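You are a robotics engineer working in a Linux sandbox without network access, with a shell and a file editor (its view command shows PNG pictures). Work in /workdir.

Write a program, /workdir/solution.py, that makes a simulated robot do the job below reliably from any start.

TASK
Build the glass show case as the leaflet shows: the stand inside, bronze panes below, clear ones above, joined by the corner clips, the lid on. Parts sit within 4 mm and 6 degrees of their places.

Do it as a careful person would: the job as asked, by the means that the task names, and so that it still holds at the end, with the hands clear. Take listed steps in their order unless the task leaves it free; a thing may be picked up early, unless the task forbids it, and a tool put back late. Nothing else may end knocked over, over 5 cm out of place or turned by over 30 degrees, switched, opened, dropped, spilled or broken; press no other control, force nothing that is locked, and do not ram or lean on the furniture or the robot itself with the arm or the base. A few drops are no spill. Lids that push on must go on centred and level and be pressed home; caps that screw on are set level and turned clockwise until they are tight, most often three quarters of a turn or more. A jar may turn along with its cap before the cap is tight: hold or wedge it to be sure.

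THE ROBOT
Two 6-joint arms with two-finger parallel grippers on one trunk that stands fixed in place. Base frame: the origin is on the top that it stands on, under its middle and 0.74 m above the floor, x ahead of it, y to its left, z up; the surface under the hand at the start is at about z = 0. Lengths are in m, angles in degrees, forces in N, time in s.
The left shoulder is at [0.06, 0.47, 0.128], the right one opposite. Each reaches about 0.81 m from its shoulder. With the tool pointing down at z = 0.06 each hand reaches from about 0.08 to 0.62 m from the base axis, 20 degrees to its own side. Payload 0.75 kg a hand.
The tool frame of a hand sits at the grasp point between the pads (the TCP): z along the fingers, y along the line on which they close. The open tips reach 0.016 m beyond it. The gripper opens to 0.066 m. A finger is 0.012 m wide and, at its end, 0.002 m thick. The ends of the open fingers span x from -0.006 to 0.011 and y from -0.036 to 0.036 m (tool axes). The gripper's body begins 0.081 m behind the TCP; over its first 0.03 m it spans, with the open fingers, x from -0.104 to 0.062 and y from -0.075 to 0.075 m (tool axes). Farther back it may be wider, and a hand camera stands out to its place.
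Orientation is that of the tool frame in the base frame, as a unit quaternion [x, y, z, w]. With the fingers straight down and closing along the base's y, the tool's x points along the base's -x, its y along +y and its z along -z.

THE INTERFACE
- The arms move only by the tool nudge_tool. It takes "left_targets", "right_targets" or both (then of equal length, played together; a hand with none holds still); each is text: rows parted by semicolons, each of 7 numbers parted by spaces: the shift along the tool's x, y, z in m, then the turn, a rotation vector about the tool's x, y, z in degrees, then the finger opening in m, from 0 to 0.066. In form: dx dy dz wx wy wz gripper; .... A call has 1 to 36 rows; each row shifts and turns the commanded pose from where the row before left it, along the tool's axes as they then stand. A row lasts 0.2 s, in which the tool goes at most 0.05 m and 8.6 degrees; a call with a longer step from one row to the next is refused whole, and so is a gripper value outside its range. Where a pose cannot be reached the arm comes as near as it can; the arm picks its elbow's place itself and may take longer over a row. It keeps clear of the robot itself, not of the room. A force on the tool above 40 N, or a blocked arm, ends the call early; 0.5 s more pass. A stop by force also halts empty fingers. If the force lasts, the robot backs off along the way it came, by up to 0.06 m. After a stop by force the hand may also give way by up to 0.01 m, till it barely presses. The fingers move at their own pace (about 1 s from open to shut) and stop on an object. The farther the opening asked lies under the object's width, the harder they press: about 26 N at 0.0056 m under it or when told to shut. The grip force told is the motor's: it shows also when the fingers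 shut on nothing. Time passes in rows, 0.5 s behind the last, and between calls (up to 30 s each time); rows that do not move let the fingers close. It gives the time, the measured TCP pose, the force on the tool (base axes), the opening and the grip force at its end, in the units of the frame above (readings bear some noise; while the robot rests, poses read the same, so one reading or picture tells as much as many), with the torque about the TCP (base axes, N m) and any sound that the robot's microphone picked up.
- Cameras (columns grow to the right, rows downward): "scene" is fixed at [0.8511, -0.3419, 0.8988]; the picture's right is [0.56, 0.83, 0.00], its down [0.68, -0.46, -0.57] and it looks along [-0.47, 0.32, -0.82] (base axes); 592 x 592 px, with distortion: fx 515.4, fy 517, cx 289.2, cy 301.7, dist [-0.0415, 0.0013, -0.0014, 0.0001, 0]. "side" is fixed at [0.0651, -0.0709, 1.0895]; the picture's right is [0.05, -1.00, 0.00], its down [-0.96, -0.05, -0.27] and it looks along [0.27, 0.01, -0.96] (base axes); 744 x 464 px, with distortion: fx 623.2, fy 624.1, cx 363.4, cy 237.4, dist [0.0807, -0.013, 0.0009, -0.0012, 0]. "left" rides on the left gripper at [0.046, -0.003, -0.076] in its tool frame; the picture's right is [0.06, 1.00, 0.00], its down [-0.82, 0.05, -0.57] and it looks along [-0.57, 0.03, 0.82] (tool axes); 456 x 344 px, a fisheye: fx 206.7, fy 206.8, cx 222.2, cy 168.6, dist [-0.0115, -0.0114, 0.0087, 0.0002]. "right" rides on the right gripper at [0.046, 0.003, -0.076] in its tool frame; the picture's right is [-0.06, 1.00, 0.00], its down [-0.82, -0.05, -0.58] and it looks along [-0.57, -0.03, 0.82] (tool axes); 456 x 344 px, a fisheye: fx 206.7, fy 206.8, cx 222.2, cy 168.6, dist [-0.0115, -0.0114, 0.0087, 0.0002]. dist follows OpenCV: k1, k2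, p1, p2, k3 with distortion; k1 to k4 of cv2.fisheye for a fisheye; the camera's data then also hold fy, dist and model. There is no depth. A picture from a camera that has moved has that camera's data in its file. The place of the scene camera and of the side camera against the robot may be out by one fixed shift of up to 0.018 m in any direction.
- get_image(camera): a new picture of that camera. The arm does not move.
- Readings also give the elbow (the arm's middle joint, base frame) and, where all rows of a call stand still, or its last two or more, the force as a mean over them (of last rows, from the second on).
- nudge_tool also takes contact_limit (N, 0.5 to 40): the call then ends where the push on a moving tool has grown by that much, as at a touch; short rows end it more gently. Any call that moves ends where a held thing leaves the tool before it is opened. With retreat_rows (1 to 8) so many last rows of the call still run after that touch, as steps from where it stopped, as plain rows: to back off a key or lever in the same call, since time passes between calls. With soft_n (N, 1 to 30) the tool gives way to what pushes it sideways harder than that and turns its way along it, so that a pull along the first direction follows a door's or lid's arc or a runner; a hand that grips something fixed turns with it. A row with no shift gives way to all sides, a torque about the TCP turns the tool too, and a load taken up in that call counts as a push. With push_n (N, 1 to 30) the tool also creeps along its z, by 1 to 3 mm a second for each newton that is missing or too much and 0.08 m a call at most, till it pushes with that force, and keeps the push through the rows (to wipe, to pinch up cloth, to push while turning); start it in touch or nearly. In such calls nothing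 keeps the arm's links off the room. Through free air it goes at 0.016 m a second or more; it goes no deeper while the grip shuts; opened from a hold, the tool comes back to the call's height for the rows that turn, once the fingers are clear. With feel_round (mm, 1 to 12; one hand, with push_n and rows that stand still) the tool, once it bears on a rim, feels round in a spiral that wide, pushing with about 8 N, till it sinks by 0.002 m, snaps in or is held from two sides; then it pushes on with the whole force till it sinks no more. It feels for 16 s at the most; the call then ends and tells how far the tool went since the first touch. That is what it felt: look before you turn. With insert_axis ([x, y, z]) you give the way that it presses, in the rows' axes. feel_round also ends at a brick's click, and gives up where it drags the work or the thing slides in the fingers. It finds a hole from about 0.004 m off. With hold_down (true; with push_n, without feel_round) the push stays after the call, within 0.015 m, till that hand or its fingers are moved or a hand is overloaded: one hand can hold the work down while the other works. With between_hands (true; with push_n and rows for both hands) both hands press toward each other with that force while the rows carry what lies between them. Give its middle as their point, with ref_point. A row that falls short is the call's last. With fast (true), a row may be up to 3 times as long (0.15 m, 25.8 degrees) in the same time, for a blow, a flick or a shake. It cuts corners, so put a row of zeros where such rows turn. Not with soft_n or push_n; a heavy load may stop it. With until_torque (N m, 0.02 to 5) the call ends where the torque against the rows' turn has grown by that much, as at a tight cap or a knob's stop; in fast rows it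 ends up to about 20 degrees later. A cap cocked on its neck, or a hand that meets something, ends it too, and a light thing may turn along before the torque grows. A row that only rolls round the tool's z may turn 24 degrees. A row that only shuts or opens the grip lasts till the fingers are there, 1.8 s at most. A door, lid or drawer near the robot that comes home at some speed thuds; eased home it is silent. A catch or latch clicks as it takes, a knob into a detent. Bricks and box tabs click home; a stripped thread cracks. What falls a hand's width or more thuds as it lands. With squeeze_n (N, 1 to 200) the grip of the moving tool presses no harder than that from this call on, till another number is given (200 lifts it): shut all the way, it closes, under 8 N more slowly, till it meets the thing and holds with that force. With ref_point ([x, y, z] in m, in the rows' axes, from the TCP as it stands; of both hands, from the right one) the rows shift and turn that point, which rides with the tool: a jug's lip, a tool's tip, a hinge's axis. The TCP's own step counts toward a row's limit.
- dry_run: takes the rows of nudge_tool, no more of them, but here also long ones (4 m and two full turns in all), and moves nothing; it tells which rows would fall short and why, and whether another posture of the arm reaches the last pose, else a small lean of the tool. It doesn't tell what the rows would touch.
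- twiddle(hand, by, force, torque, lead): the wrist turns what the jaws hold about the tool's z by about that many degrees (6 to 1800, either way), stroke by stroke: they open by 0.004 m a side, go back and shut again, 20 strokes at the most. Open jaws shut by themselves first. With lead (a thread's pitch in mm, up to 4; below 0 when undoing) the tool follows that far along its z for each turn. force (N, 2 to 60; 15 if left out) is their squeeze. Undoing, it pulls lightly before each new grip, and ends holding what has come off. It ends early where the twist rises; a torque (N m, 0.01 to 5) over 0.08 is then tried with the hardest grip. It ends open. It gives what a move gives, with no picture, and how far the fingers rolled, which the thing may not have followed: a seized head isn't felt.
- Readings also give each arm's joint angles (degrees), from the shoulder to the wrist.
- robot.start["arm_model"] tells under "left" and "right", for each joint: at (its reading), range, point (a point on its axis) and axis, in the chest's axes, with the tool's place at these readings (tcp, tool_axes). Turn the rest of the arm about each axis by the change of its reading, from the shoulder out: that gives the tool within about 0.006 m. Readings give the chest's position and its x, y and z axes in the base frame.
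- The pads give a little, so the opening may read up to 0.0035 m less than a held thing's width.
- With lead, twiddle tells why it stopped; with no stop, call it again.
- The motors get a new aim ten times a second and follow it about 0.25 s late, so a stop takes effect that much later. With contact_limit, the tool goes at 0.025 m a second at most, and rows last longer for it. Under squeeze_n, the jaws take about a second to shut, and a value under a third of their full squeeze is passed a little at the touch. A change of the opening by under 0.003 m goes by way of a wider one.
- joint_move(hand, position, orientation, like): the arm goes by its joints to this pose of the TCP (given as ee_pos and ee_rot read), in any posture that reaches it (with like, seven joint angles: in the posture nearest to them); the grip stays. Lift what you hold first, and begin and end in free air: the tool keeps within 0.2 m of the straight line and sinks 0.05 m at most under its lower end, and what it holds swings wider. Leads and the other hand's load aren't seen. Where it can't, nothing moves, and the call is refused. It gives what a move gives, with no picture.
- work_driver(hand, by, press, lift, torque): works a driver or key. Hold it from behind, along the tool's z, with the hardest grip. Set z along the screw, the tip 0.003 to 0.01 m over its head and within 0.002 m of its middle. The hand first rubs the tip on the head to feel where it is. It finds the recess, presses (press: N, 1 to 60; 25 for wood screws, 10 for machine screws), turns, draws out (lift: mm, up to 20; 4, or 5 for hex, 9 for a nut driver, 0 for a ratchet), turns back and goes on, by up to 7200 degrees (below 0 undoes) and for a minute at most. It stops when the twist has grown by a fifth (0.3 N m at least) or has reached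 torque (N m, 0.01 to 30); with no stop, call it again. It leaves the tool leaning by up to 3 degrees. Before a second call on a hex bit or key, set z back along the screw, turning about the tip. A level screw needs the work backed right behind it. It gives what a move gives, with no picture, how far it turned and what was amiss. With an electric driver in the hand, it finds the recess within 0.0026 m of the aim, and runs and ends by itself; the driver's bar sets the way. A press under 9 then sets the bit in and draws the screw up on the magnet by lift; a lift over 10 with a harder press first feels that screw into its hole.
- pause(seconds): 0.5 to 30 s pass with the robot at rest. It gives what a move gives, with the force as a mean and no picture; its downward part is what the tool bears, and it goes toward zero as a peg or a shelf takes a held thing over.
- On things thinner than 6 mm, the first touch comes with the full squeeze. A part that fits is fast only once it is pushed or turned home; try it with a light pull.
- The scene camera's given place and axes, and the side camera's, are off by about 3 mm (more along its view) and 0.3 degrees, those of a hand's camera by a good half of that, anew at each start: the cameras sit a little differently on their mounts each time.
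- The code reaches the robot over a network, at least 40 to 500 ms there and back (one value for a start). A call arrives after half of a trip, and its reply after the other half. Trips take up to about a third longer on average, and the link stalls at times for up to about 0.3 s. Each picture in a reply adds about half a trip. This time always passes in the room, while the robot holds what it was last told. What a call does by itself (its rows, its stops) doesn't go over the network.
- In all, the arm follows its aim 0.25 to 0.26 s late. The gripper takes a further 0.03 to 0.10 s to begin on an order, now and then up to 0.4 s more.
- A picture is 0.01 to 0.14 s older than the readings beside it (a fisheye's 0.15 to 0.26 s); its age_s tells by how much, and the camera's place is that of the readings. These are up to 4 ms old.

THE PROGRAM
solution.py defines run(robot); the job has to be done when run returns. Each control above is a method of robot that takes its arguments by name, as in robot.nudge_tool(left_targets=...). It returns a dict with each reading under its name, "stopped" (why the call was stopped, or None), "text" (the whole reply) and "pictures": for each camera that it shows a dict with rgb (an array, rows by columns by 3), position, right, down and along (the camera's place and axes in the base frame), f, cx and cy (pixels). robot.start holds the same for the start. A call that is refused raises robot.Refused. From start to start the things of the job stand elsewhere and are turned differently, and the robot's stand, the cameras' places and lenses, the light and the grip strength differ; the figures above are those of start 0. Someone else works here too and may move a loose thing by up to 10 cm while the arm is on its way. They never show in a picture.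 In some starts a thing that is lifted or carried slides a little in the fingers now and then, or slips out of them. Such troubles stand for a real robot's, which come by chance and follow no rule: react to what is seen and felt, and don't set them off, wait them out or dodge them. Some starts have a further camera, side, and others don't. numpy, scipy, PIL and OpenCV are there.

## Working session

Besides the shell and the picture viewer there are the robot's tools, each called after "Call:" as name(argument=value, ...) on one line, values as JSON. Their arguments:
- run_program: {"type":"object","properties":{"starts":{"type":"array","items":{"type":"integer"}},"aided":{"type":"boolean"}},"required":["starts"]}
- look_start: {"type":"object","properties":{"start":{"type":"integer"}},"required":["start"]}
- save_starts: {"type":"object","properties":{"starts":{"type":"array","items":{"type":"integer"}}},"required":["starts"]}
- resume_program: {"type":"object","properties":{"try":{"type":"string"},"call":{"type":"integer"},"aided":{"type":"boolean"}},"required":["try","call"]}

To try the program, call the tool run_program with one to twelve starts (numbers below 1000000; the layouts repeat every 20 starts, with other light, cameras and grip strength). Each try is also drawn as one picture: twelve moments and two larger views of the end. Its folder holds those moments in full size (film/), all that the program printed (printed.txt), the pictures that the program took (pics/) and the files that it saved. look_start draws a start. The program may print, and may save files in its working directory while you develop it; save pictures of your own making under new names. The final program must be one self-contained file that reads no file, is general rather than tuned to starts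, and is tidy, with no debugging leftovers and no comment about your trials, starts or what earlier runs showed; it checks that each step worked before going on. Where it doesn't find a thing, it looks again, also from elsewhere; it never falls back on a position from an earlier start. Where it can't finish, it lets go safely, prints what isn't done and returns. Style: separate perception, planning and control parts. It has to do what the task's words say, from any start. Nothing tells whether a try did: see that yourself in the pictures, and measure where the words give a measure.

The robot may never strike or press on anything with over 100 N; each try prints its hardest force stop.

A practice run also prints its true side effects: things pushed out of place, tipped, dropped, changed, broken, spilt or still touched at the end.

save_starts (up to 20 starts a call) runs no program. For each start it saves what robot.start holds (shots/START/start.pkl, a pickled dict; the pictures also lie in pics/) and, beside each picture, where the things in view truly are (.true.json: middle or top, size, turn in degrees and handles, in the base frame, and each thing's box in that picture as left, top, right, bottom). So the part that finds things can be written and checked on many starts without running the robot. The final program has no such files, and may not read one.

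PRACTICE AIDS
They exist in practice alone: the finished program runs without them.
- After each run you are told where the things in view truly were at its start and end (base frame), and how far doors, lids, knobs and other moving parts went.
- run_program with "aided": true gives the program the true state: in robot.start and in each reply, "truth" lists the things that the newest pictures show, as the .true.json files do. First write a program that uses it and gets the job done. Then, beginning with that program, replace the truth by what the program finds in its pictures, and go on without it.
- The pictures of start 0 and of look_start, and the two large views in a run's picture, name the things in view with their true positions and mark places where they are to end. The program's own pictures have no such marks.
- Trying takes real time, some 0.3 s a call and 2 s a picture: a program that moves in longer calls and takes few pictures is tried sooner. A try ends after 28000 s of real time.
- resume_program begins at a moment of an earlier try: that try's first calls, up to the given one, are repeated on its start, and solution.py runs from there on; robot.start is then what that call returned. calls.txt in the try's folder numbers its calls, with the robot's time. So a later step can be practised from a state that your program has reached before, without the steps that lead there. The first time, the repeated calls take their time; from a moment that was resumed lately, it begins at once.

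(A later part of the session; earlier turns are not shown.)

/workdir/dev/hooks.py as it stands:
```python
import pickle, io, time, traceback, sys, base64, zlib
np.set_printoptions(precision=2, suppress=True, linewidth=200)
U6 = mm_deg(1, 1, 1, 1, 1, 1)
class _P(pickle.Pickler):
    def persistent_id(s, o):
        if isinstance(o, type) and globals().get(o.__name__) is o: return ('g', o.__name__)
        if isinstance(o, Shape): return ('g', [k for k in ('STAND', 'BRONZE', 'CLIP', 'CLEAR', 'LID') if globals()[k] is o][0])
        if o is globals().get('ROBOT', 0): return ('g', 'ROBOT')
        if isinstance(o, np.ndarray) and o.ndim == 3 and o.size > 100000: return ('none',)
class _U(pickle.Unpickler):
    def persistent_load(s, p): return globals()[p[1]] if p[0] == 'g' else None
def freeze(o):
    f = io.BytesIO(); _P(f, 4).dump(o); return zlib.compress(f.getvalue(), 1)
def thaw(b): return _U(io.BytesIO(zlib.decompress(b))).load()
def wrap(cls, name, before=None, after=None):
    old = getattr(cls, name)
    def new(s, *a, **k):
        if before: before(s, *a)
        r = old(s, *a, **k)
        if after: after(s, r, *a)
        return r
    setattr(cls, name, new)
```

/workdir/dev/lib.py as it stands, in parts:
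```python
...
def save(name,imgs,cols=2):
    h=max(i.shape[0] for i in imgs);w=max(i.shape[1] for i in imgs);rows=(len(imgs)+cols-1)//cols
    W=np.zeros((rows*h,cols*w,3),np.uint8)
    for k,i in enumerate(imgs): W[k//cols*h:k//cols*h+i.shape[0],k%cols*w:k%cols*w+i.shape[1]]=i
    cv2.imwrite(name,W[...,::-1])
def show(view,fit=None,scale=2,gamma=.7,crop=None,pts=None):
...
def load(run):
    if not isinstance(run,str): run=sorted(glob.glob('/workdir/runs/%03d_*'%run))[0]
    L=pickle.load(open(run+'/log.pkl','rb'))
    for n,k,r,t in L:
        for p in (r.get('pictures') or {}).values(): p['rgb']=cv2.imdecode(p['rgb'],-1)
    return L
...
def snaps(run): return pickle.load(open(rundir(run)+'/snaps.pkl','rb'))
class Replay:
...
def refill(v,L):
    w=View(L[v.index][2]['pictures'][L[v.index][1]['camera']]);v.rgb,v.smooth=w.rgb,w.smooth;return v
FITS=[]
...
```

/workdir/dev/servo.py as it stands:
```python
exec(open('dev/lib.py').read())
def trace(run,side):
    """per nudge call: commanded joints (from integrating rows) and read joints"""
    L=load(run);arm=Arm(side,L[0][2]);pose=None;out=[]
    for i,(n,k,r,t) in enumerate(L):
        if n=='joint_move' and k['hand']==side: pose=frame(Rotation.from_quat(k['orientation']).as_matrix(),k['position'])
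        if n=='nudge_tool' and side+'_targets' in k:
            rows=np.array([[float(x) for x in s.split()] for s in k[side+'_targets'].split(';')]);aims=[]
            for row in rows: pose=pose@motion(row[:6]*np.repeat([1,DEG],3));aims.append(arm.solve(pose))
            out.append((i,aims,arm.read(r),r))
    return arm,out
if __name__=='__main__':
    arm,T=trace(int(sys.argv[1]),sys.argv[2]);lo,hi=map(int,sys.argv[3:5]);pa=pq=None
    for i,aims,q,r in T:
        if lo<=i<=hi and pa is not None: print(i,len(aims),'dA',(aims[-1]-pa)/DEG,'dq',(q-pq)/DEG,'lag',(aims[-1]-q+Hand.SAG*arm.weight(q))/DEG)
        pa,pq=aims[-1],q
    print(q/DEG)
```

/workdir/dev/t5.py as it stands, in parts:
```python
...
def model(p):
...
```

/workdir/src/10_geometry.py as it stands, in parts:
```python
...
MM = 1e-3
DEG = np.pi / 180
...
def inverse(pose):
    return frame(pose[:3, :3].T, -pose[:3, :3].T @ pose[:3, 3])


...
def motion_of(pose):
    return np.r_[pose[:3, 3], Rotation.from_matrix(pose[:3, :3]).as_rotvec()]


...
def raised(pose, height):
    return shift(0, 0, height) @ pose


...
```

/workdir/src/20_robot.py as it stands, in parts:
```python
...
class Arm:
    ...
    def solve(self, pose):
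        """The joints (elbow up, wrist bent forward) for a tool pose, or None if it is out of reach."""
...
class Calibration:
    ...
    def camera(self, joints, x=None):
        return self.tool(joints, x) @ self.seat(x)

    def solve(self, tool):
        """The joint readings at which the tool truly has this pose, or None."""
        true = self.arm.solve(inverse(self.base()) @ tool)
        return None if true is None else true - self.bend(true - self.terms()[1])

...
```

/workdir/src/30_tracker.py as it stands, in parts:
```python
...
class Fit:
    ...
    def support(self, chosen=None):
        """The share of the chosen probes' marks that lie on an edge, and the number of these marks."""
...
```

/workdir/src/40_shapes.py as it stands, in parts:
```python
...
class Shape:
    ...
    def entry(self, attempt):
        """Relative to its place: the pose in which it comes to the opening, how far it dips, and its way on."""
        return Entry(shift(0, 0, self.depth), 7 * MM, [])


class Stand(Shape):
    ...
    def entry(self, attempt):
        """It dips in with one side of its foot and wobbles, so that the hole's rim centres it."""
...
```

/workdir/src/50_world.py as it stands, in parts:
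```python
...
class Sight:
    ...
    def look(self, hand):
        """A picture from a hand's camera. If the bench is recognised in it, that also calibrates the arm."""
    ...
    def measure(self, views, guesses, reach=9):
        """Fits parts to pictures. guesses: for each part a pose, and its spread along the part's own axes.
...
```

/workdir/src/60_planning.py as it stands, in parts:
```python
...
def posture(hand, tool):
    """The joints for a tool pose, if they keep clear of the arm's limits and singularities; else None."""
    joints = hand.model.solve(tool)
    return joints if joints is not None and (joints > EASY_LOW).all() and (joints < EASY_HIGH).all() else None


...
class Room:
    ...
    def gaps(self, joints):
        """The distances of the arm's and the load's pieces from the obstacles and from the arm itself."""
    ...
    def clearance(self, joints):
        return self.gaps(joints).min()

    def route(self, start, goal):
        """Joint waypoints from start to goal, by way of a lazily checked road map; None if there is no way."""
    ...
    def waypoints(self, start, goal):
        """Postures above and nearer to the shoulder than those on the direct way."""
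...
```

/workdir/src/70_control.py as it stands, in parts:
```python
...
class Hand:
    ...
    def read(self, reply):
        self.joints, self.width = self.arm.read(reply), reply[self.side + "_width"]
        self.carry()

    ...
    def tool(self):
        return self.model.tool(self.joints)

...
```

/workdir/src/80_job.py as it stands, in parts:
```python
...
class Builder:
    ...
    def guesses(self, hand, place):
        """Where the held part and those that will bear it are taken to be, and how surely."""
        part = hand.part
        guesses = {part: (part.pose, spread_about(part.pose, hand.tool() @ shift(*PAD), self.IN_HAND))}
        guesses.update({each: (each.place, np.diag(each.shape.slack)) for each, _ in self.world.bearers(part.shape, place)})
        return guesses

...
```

Call:
run_program(starts=[3], aided=true)

```text
start 3: the program ran to its end; ended at 168 s after 82 calls; force stops 0; side effects: case low2 is still touched; picture: runs/012_start3/film.png
truly, at the start (base frame, m): display stand middle [0.418, 0.312, 0.049], turned 71.0 degrees; case lid middle [0.288, -0.396, 0.037], turned -175.0 degrees; bronze pane middle [0.26, 0.125, 0.07], turned -90.0 degrees; clear pane middle [0.26, -0.225, 0.07], turned -90.0 degrees; corner clip middle [0.233, 0.305, 0.031], turned 56.0 degrees; bronze pane middle [0.302, 0.125, 0.07], turned -90.0 degrees; clear pane middle [0.302, -0.225, 0.07], turned -90.0 degrees; corner clip middle [0.169, 0.299, 0.031], turned -132.0 degrees; bronze pane middle [0.344, 0.125, 0.07], turned -90.0 degrees; clear pane middle [0.344, -0.225, 0.07], turned -90.0 degrees; corner clip middle [0.312, 0.304, 0.031], turned 68.0 degrees; bronze pane middle [0.386, 0.125, 0.07], turned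 -90.0 degrees; clear pane middle [0.386, -0.225, 0.07], turned -90.0 degrees; corner clip middle [0.335, 0.245, 0.031], turned -180.0 degrees; case plinth middle [0.255, -0.05, 0.029], turned -90.0 degrees; show case job board middle [0.285, -0.05, 0.016], turned -90.0 degrees
truly, at the end (base frame, m): display stand middle [0.255, -0.05, 0.061], turned 41.0 degrees; case lid middle [0.288, -0.396, 0.037], turned -175.0 degrees; bronze pane middle [0.26, 0.125, 0.07], turned -90.0 degrees; clear pane middle [0.26, -0.225, 0.07], turned -90.0 degrees; corner clip middle [0.233, 0.305, 0.031], turned 57.0 degrees; bronze pane middle [0.256, 0.011, 0.082], turned 180.0 degrees; clear pane middle [0.302, -0.225, 0.07], turned -90.0 degrees; corner clip middle [0.169, 0.299, 0.031], turned -132.0 degrees; bronze pane middle [0.344, 0.125, 0.103], turned -90.0 degrees; clear pane middle [0.344, -0.225, 0.07], turned -90.0 degrees; corner clip middle [0.312, 0.304, 0.031], turned 68.0 degrees; bronze pane middle [0.386, 0.125, 0.07], turned -90.0 degrees; clear pane middle [0.386, -0.225, 0.07], turned -90.0 degrees; corner clip middle [0.335, 0.245, 0.031], turned -180.0 degrees; case plinth middle [0.255, -0.05, 0.029], turned -90.0 degrees; show case job board middle [0.285, -0.05, 0.016], turned -90.0 degrees
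82 TROUBLE no free way for the right arm
Traceback (most recent call last):
  File "solution.py", line 1644, in add
    (self.insert if transfer.final else self.set_down)(transfer.hand, transfer.goal)
    ~~~~~~~~~~~~~~~~~~~~~~~~~~~~~~~~~~~~~~~~~~~~~~~~~~^^^^^^^^^^^^^^^^^^^^^^^^^^^^^^
  File "solution.py", line 1677, in new
    r = old(s, *a, **k)
  File "solution.py", line 1610, in insert
    self.go(hand, [posture(hand, raised(hover, 20 * MM))])
    ~~~~~~~^^^^^^^^^^^^^^^^^^^^^^^^^^^^^^^^^^^^^^^^^^^^^^^
  File "solution.py", line 1489, in go
    raise Trouble(f"no free way for the {hand.side} arm")
<run_path>.Trouble: no free way for the right arm
calls 82 real 261 in calls 228
```

```bash
cd /workdir; cat runs/012*/trace.txt | tail -n +8; cat > dev/t.py <<'E'
exec(open('dev/lib.py').read())
L=load(12);ROBOT=Replay(L)
tag,i,b=[s for s in snaps(12) if s[0]=='insert'][-1];B,hand,place=thaw(b);shape=hand.part.shape
hover = raised(place @ shape.entry(0).touch, B.HOVER + 2 * MM) @ inverse(hand.hold)
q=posture(hand,raised(hover,.02));print(q/DEG if q is not None else hand.model.solve(raised(hover,.02))/DEG,hand.joints/DEG)
room=B.room(hand);print(room.clearance(hand.joints),room.clearance(q))
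print(hand.part.pose)
n=[w for w in room.waypoints(hand.joints,q)];print(len(n))
print(np.array([room.clearance(w) for w in n])/MM)
E
python3 dev/t.py
```

```text
16 FETCH stand left from 163.0 362.0 15.0 rest 0 to 0.0 0.0 27.0 final cost 0.1 lean 15 t 41
17    moved l 9 off 0.1 0.2 -0.3 0.2 0.0 -0.0 
18    meas stand sup 0.61 n 137 d 0.5 -1.0 -0.4 -0.1 0.4 0.0
19    moved l 6 off 0.3 -0.0 -0.2 0.1 -0.2 0.1 
21    moved l 5 off 0.7 0.7 -1.2 -0.0 -0.1 0.1 
21 insert
22    moved l 21 off -0.5 1.0 -1.9 -0.0 0.0 -0.0 
23    moved l 4 off -0.2 0.5 -4.3 0.6 0.1 0.0 
25    moved r 36 off 0.4 -0.8 -0.1 -0.3 -0.1 0.2 
25   watcher at -113.4 -51.1 170.2
27    meas stand sup 0.49 n 218 d -0.7 1.0 0.3 1.0 0.6 0.1
27   survey keys -4.5 1.3 17.0 | -4.4 1.2 18.8 | -4.3 1.2 20.1 | -4.4 1.2 18.3 rot 1.3 7.5 0.1 seat 0.0 0.0 0.0 0.0 0.0 0.0 w 42.5
28    moved l 2 off -0.7 0.2 -1.1 0.5 0.1 -0.2 
30    lined 0.7 0.3 0.1 | 0.6 0.3 -0.1 rot -0.6 -0.3 0.3
32    meas stand sup 0.46 n 235 d -0.2 1.3 0.3 0.9 -0.2 0.1
32   survey keys -1.0 -0.4 22.6 | -0.8 -0.3 23.9 | -0.8 -0.3 25.1 | -0.9 -0.3 23.8 rot 0.3 6.0 -0.2 seat 0.0 0.0 0.0 0.0 0.0 0.0 w 42.5
36    lined 1.2 0.3 0.1 | 1.2 0.3 -0.1 rot -0.8 -0.2 -0.1
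37    stroked, above aim by -0.4 at -2.2 0.1 41.2
38    moved l 21 off 0.1 0.2 2.5 -0.2 -0.2 -0.2 contact
39    moved l 5 off 0.9 -0.7 1.9 -0.4 -0.1 -0.0 contact
41    meas stand sup 0.63 n 162 d -1.8 1.6 0.2 1.2 1.5 0.0
41   survey keys -0.6 -0.2 -0.8 | -0.6 -0.2 -0.4 | -0.6 -0.2 -0.1 | -0.6 -0.2 -0.5 rot 0.1 1.7 0.0 seat 0.0 0.0 0.0 0.0 0.0 0.0 w 42.5
41   ENTERED
41 let_go
43    moved l 6 off 2.3 -1.5 6.6 -0.9 -0.1 0.2 
44    moved l 2 off 0.6 0.7 -4.4 0.5 0.1 -0.1 
45    meas stand sup 0.61 n 67 d -0.1 0.1 -0.4 -1.1 -1.0 -0.0
45 FETCH bronze pane left from 47.0 175.0 15.0 rest - to 0.0 60.0 27.0 final cost 0.1 lean 0 t 133
46    moved l 9 off 1.1 -0.1 1.1 -0.2 0.1 -0.1 
47    meas bronze pane sup 0.29 n 57 d -0.1 -0.1 -0.0 0.0 -0.0 0.2
48    moved l 7 off 0.2 1.0 -1.7 0.4 0.0 0.1 
50    moved l 5 off 1.0 -1.6 -1.0 -0.2 -0.3 0.1 
50 insert
51    moved l 21 off -0.3 0.9 -0.7 0.3 0.3 -0.1 
52    moved l 4 off -0.5 0.7 1.4 0.1 0.2 -0.2 
53    moved r 30 off -0.0 -0.3 0.4 0.2 -0.3 0.1 
53   watcher at -138.7 -134.8 60.0
55    meas bronze pane sup 0.56 n 143 d -0.3 -0.5 0.5 -0.3 0.3 -0.2
55   survey keys -3.9 1.1 36.0 | -4.2 0.2 27.8 rot -0.2 4.3 -0.5 seat 0.0 0.0 0.0 0.0 0.0 0.0 w 4.1
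56    moved l 2 off -0.4 0.7 -3.0 0.6 0.2 -0.0 
57    lined 0.2 -0.3 -0.0 | 0.3 -0.5 0.0 rot -0.8 -0.0 -0.1
59    meas bronze pane sup 0.58 n 110 d 1.6 2.6 0.7 1.4 -1.0 -0.2
59   survey keys -1.0 2.5 26.6 | -1.1 2.7 21.3 rot 2.1 2.8 0.0 seat 0.0 0.0 0.0 0.0 0.0 0.0 w 4.1
60    moved l 2 off -0.1 0.7 0.3 -0.0 -0.1 0.1 
63    lined 0.3 0.6 -0.1 | 0.3 0.7 0.0 rot -0.3 -0.1 0.1
65    meas bronze pane sup 0.58 n 145 d -1.9 -0.6 0.0 -0.3 0.7 -0.2
65   survey keys -4.0 -4.6 31.7 | -4.4 -4.8 23.3 rot -2.2 4.4 -0.0 seat 0.0 0.0 0.0 0.0 0.0 0.0 w 4.1
66    moved l 1 off 0.8 -0.6 -2.2 0.0 0.0 0.1 
66    lined -0.5 0.0 -0.3 | -0.5 -0.2 0.2 rot -0.5 -0.2 -0.1
68    meas bronze pane sup 0.59 n 110 d 1.5 2.7 0.4 1.5 -0.8 -0.1
68   survey keys -0.4 2.3 27.6 | -0.6 2.7 21.5 rot 1.8 3.2 0.2 seat 0.0 0.0 0.0 0.0 0.0 0.0 w 4.1
69    stroked, above aim by 2.6 at -1.4 63.4 44.4
70    moved l 6 off 0.2 1.7 -0.9 0.3 0.1 -0.0 contact
71    moved l 4 off 1.0 1.0 2.9 0.2 -0.2 -0.0 contact
73    meas bronze pane sup 0.60 n 81 d -1.5 2.6 0.1 1.6 0.4 -0.2
73   survey keys 0.2 0.9 0.4 | 0.2 0.7 -0.0 rot 0.3 0.2 -0.1 seat 0.0 0.0 0.0 0.0 0.0 0.0 w 4.1
73   ENTERED
73 let_go
75    moved l 7 off 0.4 -0.7 2.8 -0.3 -0.1 0.2 
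76    meas bronze pane sup 0.86 n 37 d 0.1 0.2 0.1 -0.5 -0.0 0.3
76 FETCH bronze pane right from 89.0 175.0 15.0 rest - to -0.0 -60.0 27.0 final cost 0.5 lean 30 t 235
77    moved l 27 off 0.6 0.3 -0.1 0.0 -0.2 -0.1 
78    moved r 29 off 0.0 -0.4 0.6 -0.2 -0.3 -0.0 
79    meas bronze pane sup 0.40 n 62 d -0.0 0.1 -0.0 0.0 0.0 0.1
80    moved r 7 off -0.2 -0.2 -0.0 0.2 -0.1 0.1 
82    moved r 5 off -0.0 -0.7 -0.6 0.0 -0.1 0.0 
82 insert
82 TROUBLE no free way for the right arm
[ 76.55   2.27 100.36 -23.45  71.97 -98.85] [ 57.48  40.11  48.89  20.6   64.38 141.23]
0.017361453176508945 0.028993995168915848
[[-0.   -1.   -0.    0.09]
 [ 1.   -0.   -0.    0.17]
 [ 0.   -0.    1.    0.05]
 [ 0.    0.    0.    1.  ]]
84
[  4.72 -31.48  -5.18  37.44   4.73 -31.47  -5.19   4.75   1.89  25.91  29.    38.54  38.86  22.84  27.87   3.91   7.08 -65.95  36.29   3.91   9.87 -67.19  34.5   34.65  15.19 -62.86   8.48  12.67
  16.47 -50.22 -16.45  -6.97  -1.42 -15.74 -12.63  14.27 -32.29 -14.62  16.85   7.83 -15.81  -6.41  38.38   7.13  37.11  38.69  37.8   15.83  33.65  34.9  -19.47 -25.71  -9.13 -16.08  -5.41 -11.8
   6.51   4.41  12.16  25.86  24.09  37.62  38.    38.07  26.93  33.41  -0.71  15.25 -29.8  -10.29  16.59  20.14 -33.51  31.53  37.91  20.14 -31.24  29.29  27.11  25.68 -19.74  13.77  21.44  11.77]
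```

```bash
cd /workdir; python3 dev/meas.py 12; python3 dev/meas.py 12 59 65; cat >> dev/t.py <<'E'
start,goal=hand.joints,q
for s in np.linspace(0,1,11):
    j=start+s*(goal-start);g=room.gaps(j);t=hand.model.tool(j);print(round(s,1),t[:3,3]/MM,t[:3,2],g.min()/MM,g.argmin(),len(g))
downs = np.array([hand.arm.tool(joints)[2, :3] for joints in (start, goal)]);print(downs)
t=time.time();print(room.route(start,goal),time.time()-t)
E
python3 dev/t.py | tail -15
```

```text
18 stand 0.61/137 err [ 0.7 -0.9 -0.4] tilt 0.4/0
27 stand 0.49/218 err [ 0.2 -0.6 -0.8] tilt 7.6/6
32 stand 0.46/235 err [ 0.   0.2 -1.3] tilt 6.0/5
41 stand 0.63/162 err [ 0.2 -0.4 -0.5] tilt 1.7/1
45 stand 0.61/67 err [-0.   0.6 -0.8] tilt 1.2/0
47 bronze pane 0.29/57 err [ 0.1 -0.1 -0.5] tilt 0.0/0
55 bronze pane 0.56/143 err [ 0.  -0.2  0.2] tilt 4.3/4
59 bronze pane 0.58/110 err [0.6 0.6 0.3] tilt 3.5/4
65 bronze pane 0.58/145 err [-0.  -0.6 -0.2] tilt 4.9/5
68 bronze pane 0.59/110 err [ 0.6  0.8 -0.1] tilt 3.7/4
73 bronze pane 0.60/81 err [-0.6 -0.4 -0.3] tilt 0.3/0
76 bronze pane 0.86/37 err [-0.5  0.3 -0.2] tilt 0.3/0
79 bronze pane 0.40/62 err [-0.1 -0.  -0.5] tilt 0.0/0
59 bronze pane 0.58/110 err [0.6 0.6 0.3] tilt 3.5/4
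65 bronze pane 0.58/145 err [-0.  -0.6 -0.2] tilt 4.9/5
   6.51   4.41  12.16  25.86  24.09  37.62  38.    38.07  26.93  33.41  -0.71  15.25 -29.8  -10.29  16.59  20.14 -33.51  31.53  37.91  20.14 -31.24  29.29  27.11  25.68 -19.74  13.77  21.44  11.77]
0.0 [ 88.92 144.46 150.07] [-0.    0.51 -0.86] 17.361453176508945 500 544
0.1 [ 71.88 129.93 151.69] [ 0.02  0.44 -0.9 ] 11.632035594403373 500 544
0.2 [ 55.82 113.47 153.68] [ 0.05  0.38 -0.92] -12.93665410945069 507 544
0.3 [ 40.88  95.3  156.04] [ 0.09  0.32 -0.94] -22.42242136641495 507 544
0.4 [ 27.19  75.65 158.72] [ 0.13  0.26 -0.96] -13.699208440032404 498 544
0.5 [ 14.83  54.74 161.7 ] [ 0.17  0.21 -0.96] -31.184804144525007 508 544
0.6 [  3.87  32.82 164.93] [ 0.22  0.16 -0.96] -36.644475660091175 508 544
0.7 [ -5.64  10.13 168.36] [ 0.27  0.11 -0.96] -31.123759392187267 508 544
0.8 [-13.69 -13.07 171.94] [ 0.33  0.07 -0.94] -18.423325579594003 516 544
0.9 [-20.3  -36.53 175.62] [ 0.38  0.03 -0.92] -1.9768302655013892 516 544
1.0 [-25.5  -60.01 179.33] [ 0.44 -0.   -0.9 ] 28.99399516891585 498 544
[[ 0.55 -0.01 -0.84]
 [ 0.39 -0.01 -0.92]]
None 0.9546968936920166
```

View /workdir/v/a.png

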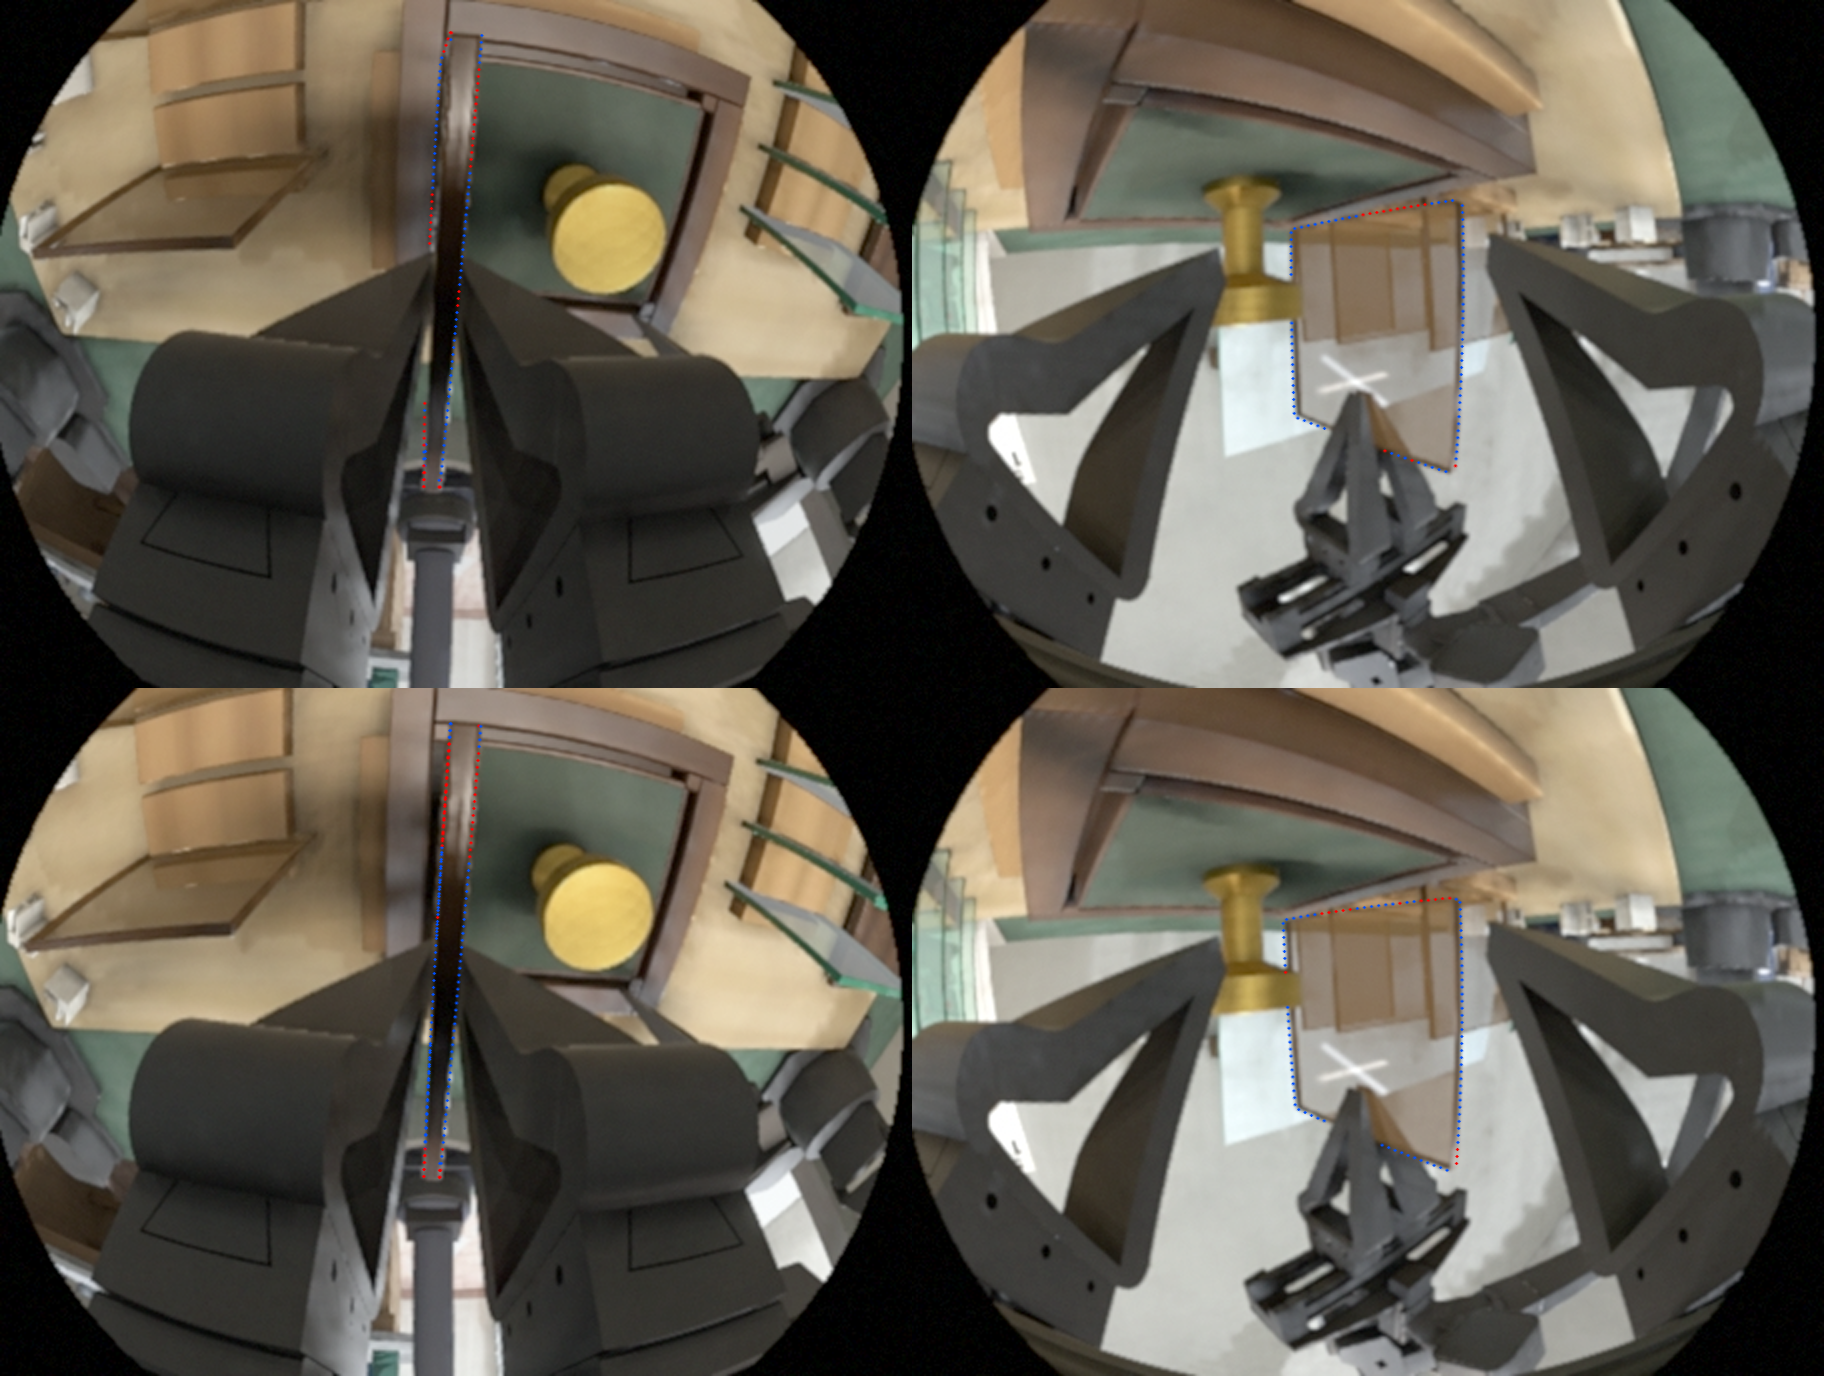

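```bash
cd /workdir; cat > dev/t2.py <<'E'
exec(open('dev/lib.py').read())
run=int(sys.argv[1]);L=load(run);ims=[]
SN=snaps(run);looks={i+1:b for tag,i,b in SN if tag=='look'}
for tag,i,b in SN:
    if tag!='measure' or i not in map(int,sys.argv[2:]): continue
    ROBOT=Replay(L,i);S,views,guesses,*rest=thaw(b)
    for v in views: refill(v,L)
    r=S.measure(views,guesses,*rest);F=FITS[-1];x=F.x.reshape(-1,6);p=list(guesses)[0]
    print(i,'x',x.round(1).tolist(),'score %.1f'%F.score,[len(q.points) for q in F.probes])
    for v in views:
        ROBOT=Replay(L,v.index-1);S2,h2=thaw(looks[v.index]);before=h2.model.camera(h2.joints);w=S2.look(h2);f=FITS[-1]
        print('   look',h2.side,'sup %.2f %d'%f.support(),'moved',motion_of(inverse(before)@w.pose)/U6,'sd',np.linalg.norm(w.spread,axis=1)/U6,'adj',v.spread@x[views.index(v)]/U6)
        ims.append(show(w,f,2))
    print('   in hand',guesses[p][1]@x[len(views)]/U6)
save('v/a.png',ims[-4:],2)
E
python3 dev/t2.py 12 55 68 59 65
```

```text
55 x [[-0.3, -0.0, -0.1, -0.0, -0.0, -0.2], [0.2, -0.1, -0.0, -0.0, -0.2, -0.1], [0.1, 0.2, -0.2, -0.2, -0.1, 0.2]] score -25.0 [185, 101]
   look left sup 0.57 253 moved [ 0.44 -0.4   0.14 -0.03 -0.06  0.03] sd [0.39 0.32 0.3  0.11 0.07 0.06] adj [-0.1  -0.   -0.05 -0.01  0.01 -0.  ]
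   look right sup 0.54 298 moved [ 0.18  0.4  -0.59  0.19  0.17  0.18] sd [0.31 0.29 0.18 0.08 0.08 0.08] adj [ 0.05 -0.   -0.   -0.   -0.02 -0.01]
   in hand [-0.3  -0.55  0.44 -0.28  0.31 -0.21]
59 x [[-0.0, -0.0, -0.1, -0.0, 0.1, -0.0], [0.1, -0.1, 0.0, 0.0, -0.0, 0.0], [-0.0, -0.7, -0.3, 0.9, 0.4, 0.2]] score -19.0 [122, 98]
   look left sup 0.57 249 moved [ 0.68 -0.35  0.19 -0.02 -0.06  0.  ] sd [0.35 0.3  0.28 0.1  0.07 0.06] adj [-0.01 -0.   -0.04 -0.01  0.   -0.  ]
   look right sup 0.54 297 moved [ 0.31  0.19 -0.42 -0.   -0.    0.01] sd [0.3  0.27 0.18 0.08 0.07 0.07] adj [ 0.02 -0.01  0.01 -0.   -0.01 -0.  ]
   in hand [ 1.61  2.59  0.66  1.39 -1.05 -0.23]
65 x [[-0.3, -0.0, -0.1, -0.1, -0.0, -0.2], [0.1, -0.1, -0.0, -0.0, -0.3, -0.1], [-0.4, 0.3, 0.0, -0.2, -0.2, 0.2]] score -25.1 [188, 102]
   look left sup 0.60 256 moved [ 0.26 -0.39 -0.05  0.01 -0.05  0.02] sd [0.34 0.29 0.28 0.1  0.07 0.06] adj [-0.09  0.   -0.03 -0.01  0.01 -0.  ]
   look right sup 0.55 296 moved [ 0.07  0.26 -0.24  0.01 -0.03  0.01] sd [0.29 0.26 0.18 0.07 0.07 0.07] adj [ 0.02 -0.01 -0.   -0.   -0.02 -0.  ]
   in hand [-1.93 -0.67 -0.02 -0.33  0.73 -0.19]
68 x [[0.0, -0.0, -0.1, -0.1, 0.1, -0.0], [0.1, -0.1, 0.1, 0.0, -0.0, -0.0], [0.1, -0.7, -0.2, 1.0, 0.3, 0.1]] score -18.9 [124, 97]
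   look left sup 0.58 249 moved [ 0.4  -0.29  0.24 -0.02 -0.04  0.01] sd [0.33 0.29 0.28 0.1  0.07 0.06] adj [ 0.01 -0.   -0.02 -0.01  0.   -0.  ]
   look right sup 0.54 296 moved [ 0.05  0.23 -0.21 -0.01 -0.01 -0.  ] sd [0.29 0.26 0.18 0.07 0.07 0.07] adj [ 0.01 -0.01  0.01  0.   -0.01 -0.  ]
   in hand [ 1.54  2.67  0.36  1.46 -0.85 -0.09]
```

View /workdir/v/a.png

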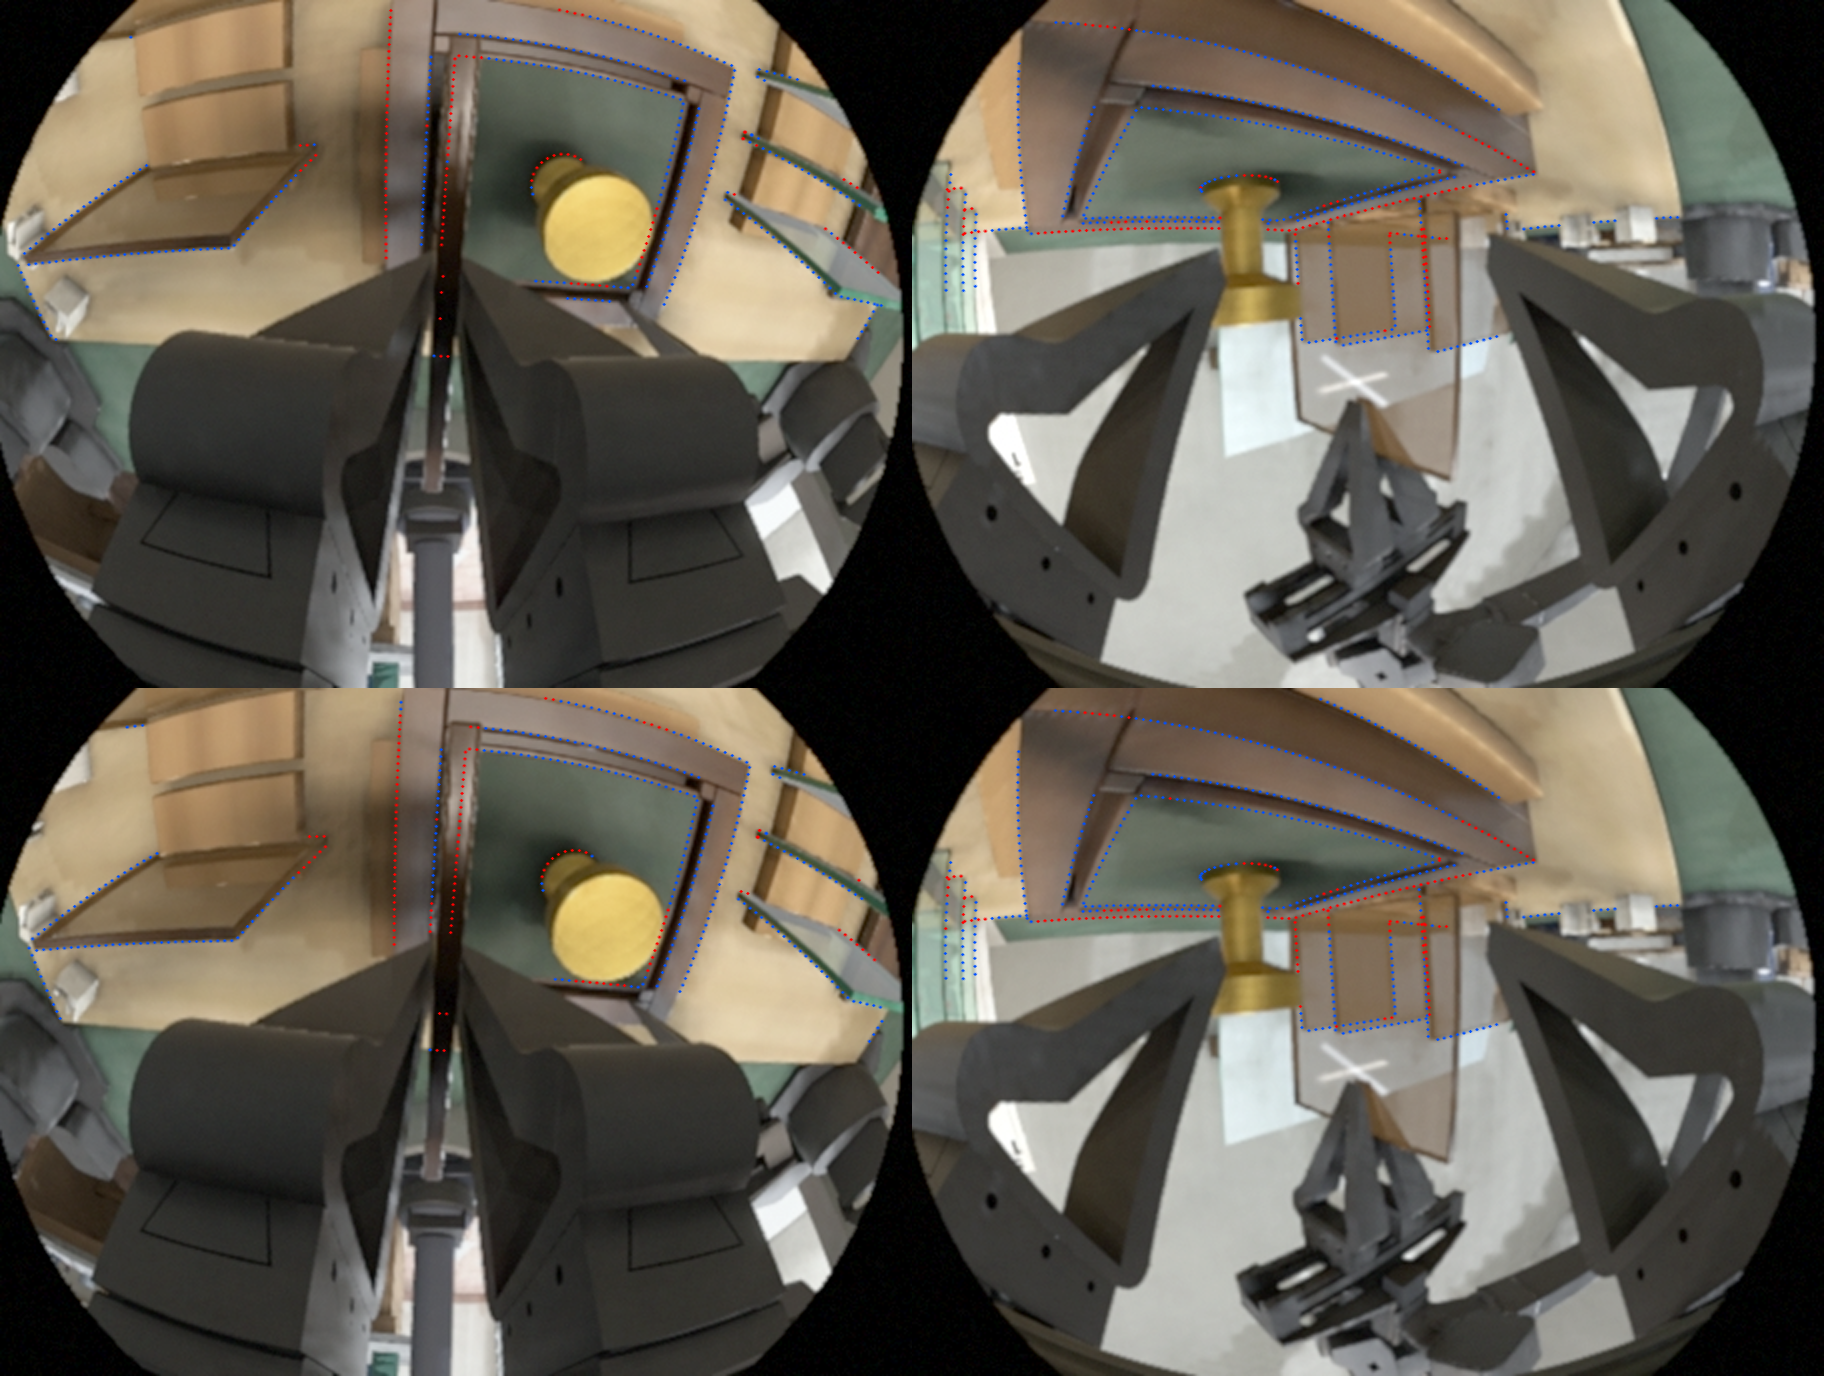

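```bash
cd /workdir; sed -i 's/(aims\[-1\]-q+Hand.SAG\*arm.weight(q))/(aims[-1]-Lag(arm).aim_for(q))/' dev/servo.py; python3 dev/servo.py 12 left 28 38;python3 dev/servo.py 12 left 56 69
```

```text
28 4 dA [ 0.46 -3.93  2.28 -0.44 -2.3   0.36] dq [ 0.06 -1.04  1.85 -0.23 -1.83  0.38] lag [ 0.29 -1.36  0.95 -0.26 -0.62  0.06]
29 4 dA [-0.    1.66 -1.02  0.14  0.23  0.02] dq [ 0.17 -0.07  0.17 -0.19 -0.76 -0.18] lag [ 0.11  0.37 -0.24  0.08  0.38  0.26]
30 4 dA [-0.4  -0.07  0.17  0.05  0.02  0.05] dq [-0.12 -0.02 -0.01  0.01  0.2   0.36] lag [-0.16  0.32 -0.06  0.12  0.2  -0.06]
33 4 dA [ 0.49 -0.02 -0.01 -0.39 -0.3   0.23] dq [ 0.2   0.01  0.01 -0.28 -0.27  0.03] lag [ 0.13  0.29 -0.08  0.01  0.17  0.14]
34 4 dA [-0.39  0.01  0.01  0.02  0.06 -0.02] dq [-0.2  -0.05  0.02  0.1   0.06 -0.11] lag [-0.06  0.36 -0.09 -0.07  0.17  0.23]
35 4 dA [ 0.43 -0.05  0.02 -0.03  0.02  0.04] dq [ 0.28  0.02 -0.06 -0.08  0.02  0.23] lag [ 0.08  0.28 -0.01 -0.03  0.18  0.04]
36 4 dA [-0.43  0.02 -0.06  0.01  0.07 -0.08] dq [-0.33 -0.    0.01  0.14  0.11 -0.45] lag [-0.02  0.31 -0.08 -0.16  0.14  0.41]
37 6 dA [-0.    2.61  0.    0.   -0.   -0.  ] dq [-0.01  1.05 -0.   -0.06 -0.12  0.46] lag [-0.02  1.88 -0.08 -0.11  0.26 -0.06]
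38 23 dA [ -1.46  -8.67  12.35   4.28 -12.09  -2.42] dq [ -1.68  -5.94  11.73   4.37 -11.76  -2.45] lag [ 0.2  -0.95  0.55 -0.23 -0.02 -0.03]
[ -4.89 -35.02 125.06  -0.01  79.77   0.19]
56 4 dA [-0.2   2.9   0.5   0.42 -0.36 -0.72] dq [-0.28  0.39  0.58  0.62 -0.41 -0.65] lag [-0.12  1.27  0.78  0.05 -0.54 -0.11]
57 4 dA [-0.12 -1.09 -0.71  0.07  0.01  0.24] dq [-0.15  0.01 -0.01  0.24 -0.41 -0.21] lag [-0.09  0.17  0.08 -0.12 -0.11  0.33]
60 4 dA [ 1.12 -2.84  2.51 -2.   -1.88  0.76] dq [ 0.85 -1.63  2.21 -1.86 -1.95  0.87] lag [ 0.18 -1.05  0.38 -0.25 -0.03  0.22]
61 4 dA [-0.41  1.33 -0.35  0.27 -0.32 -0.02] dq [-0.02 -0.14  0.17 -0.04 -0.31 -0.07] lag [-0.22  0.41 -0.13  0.07 -0.04  0.27]
62 4 dA [-0.01 -0.14  0.17  0.02 -0.16  0.08] dq [-0.09  0.01 -0.02  0.   -0.23  0.29] lag [-0.14  0.26  0.06  0.08  0.03  0.06]
63 4 dA [ 0.25  0.01 -0.02  0.04  0.05 -0.08] dq [ 0.02 -0.   -0.01  0.   -0.01 -0.1 ] lag [0.09 0.28 0.05 0.12 0.08 0.09]
66 3 dA [-0.68  2.9  -3.08  1.32  2.86 -0.81] dq [-0.37  1.74 -2.45  1.32  2.53 -0.61] lag [-0.21  1.45 -0.58  0.11  0.4  -0.11]
69 6 dA [-0.    1.16  0.   -0.   -0.   -0.  ] dq [-0.11  0.91 -0.15  0.1   0.12 -0.2 ] lag [-0.1   1.72 -0.43  0.    0.27  0.08]
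[ -4.89 -35.02 125.06  -0.01  79.77   0.19]
```

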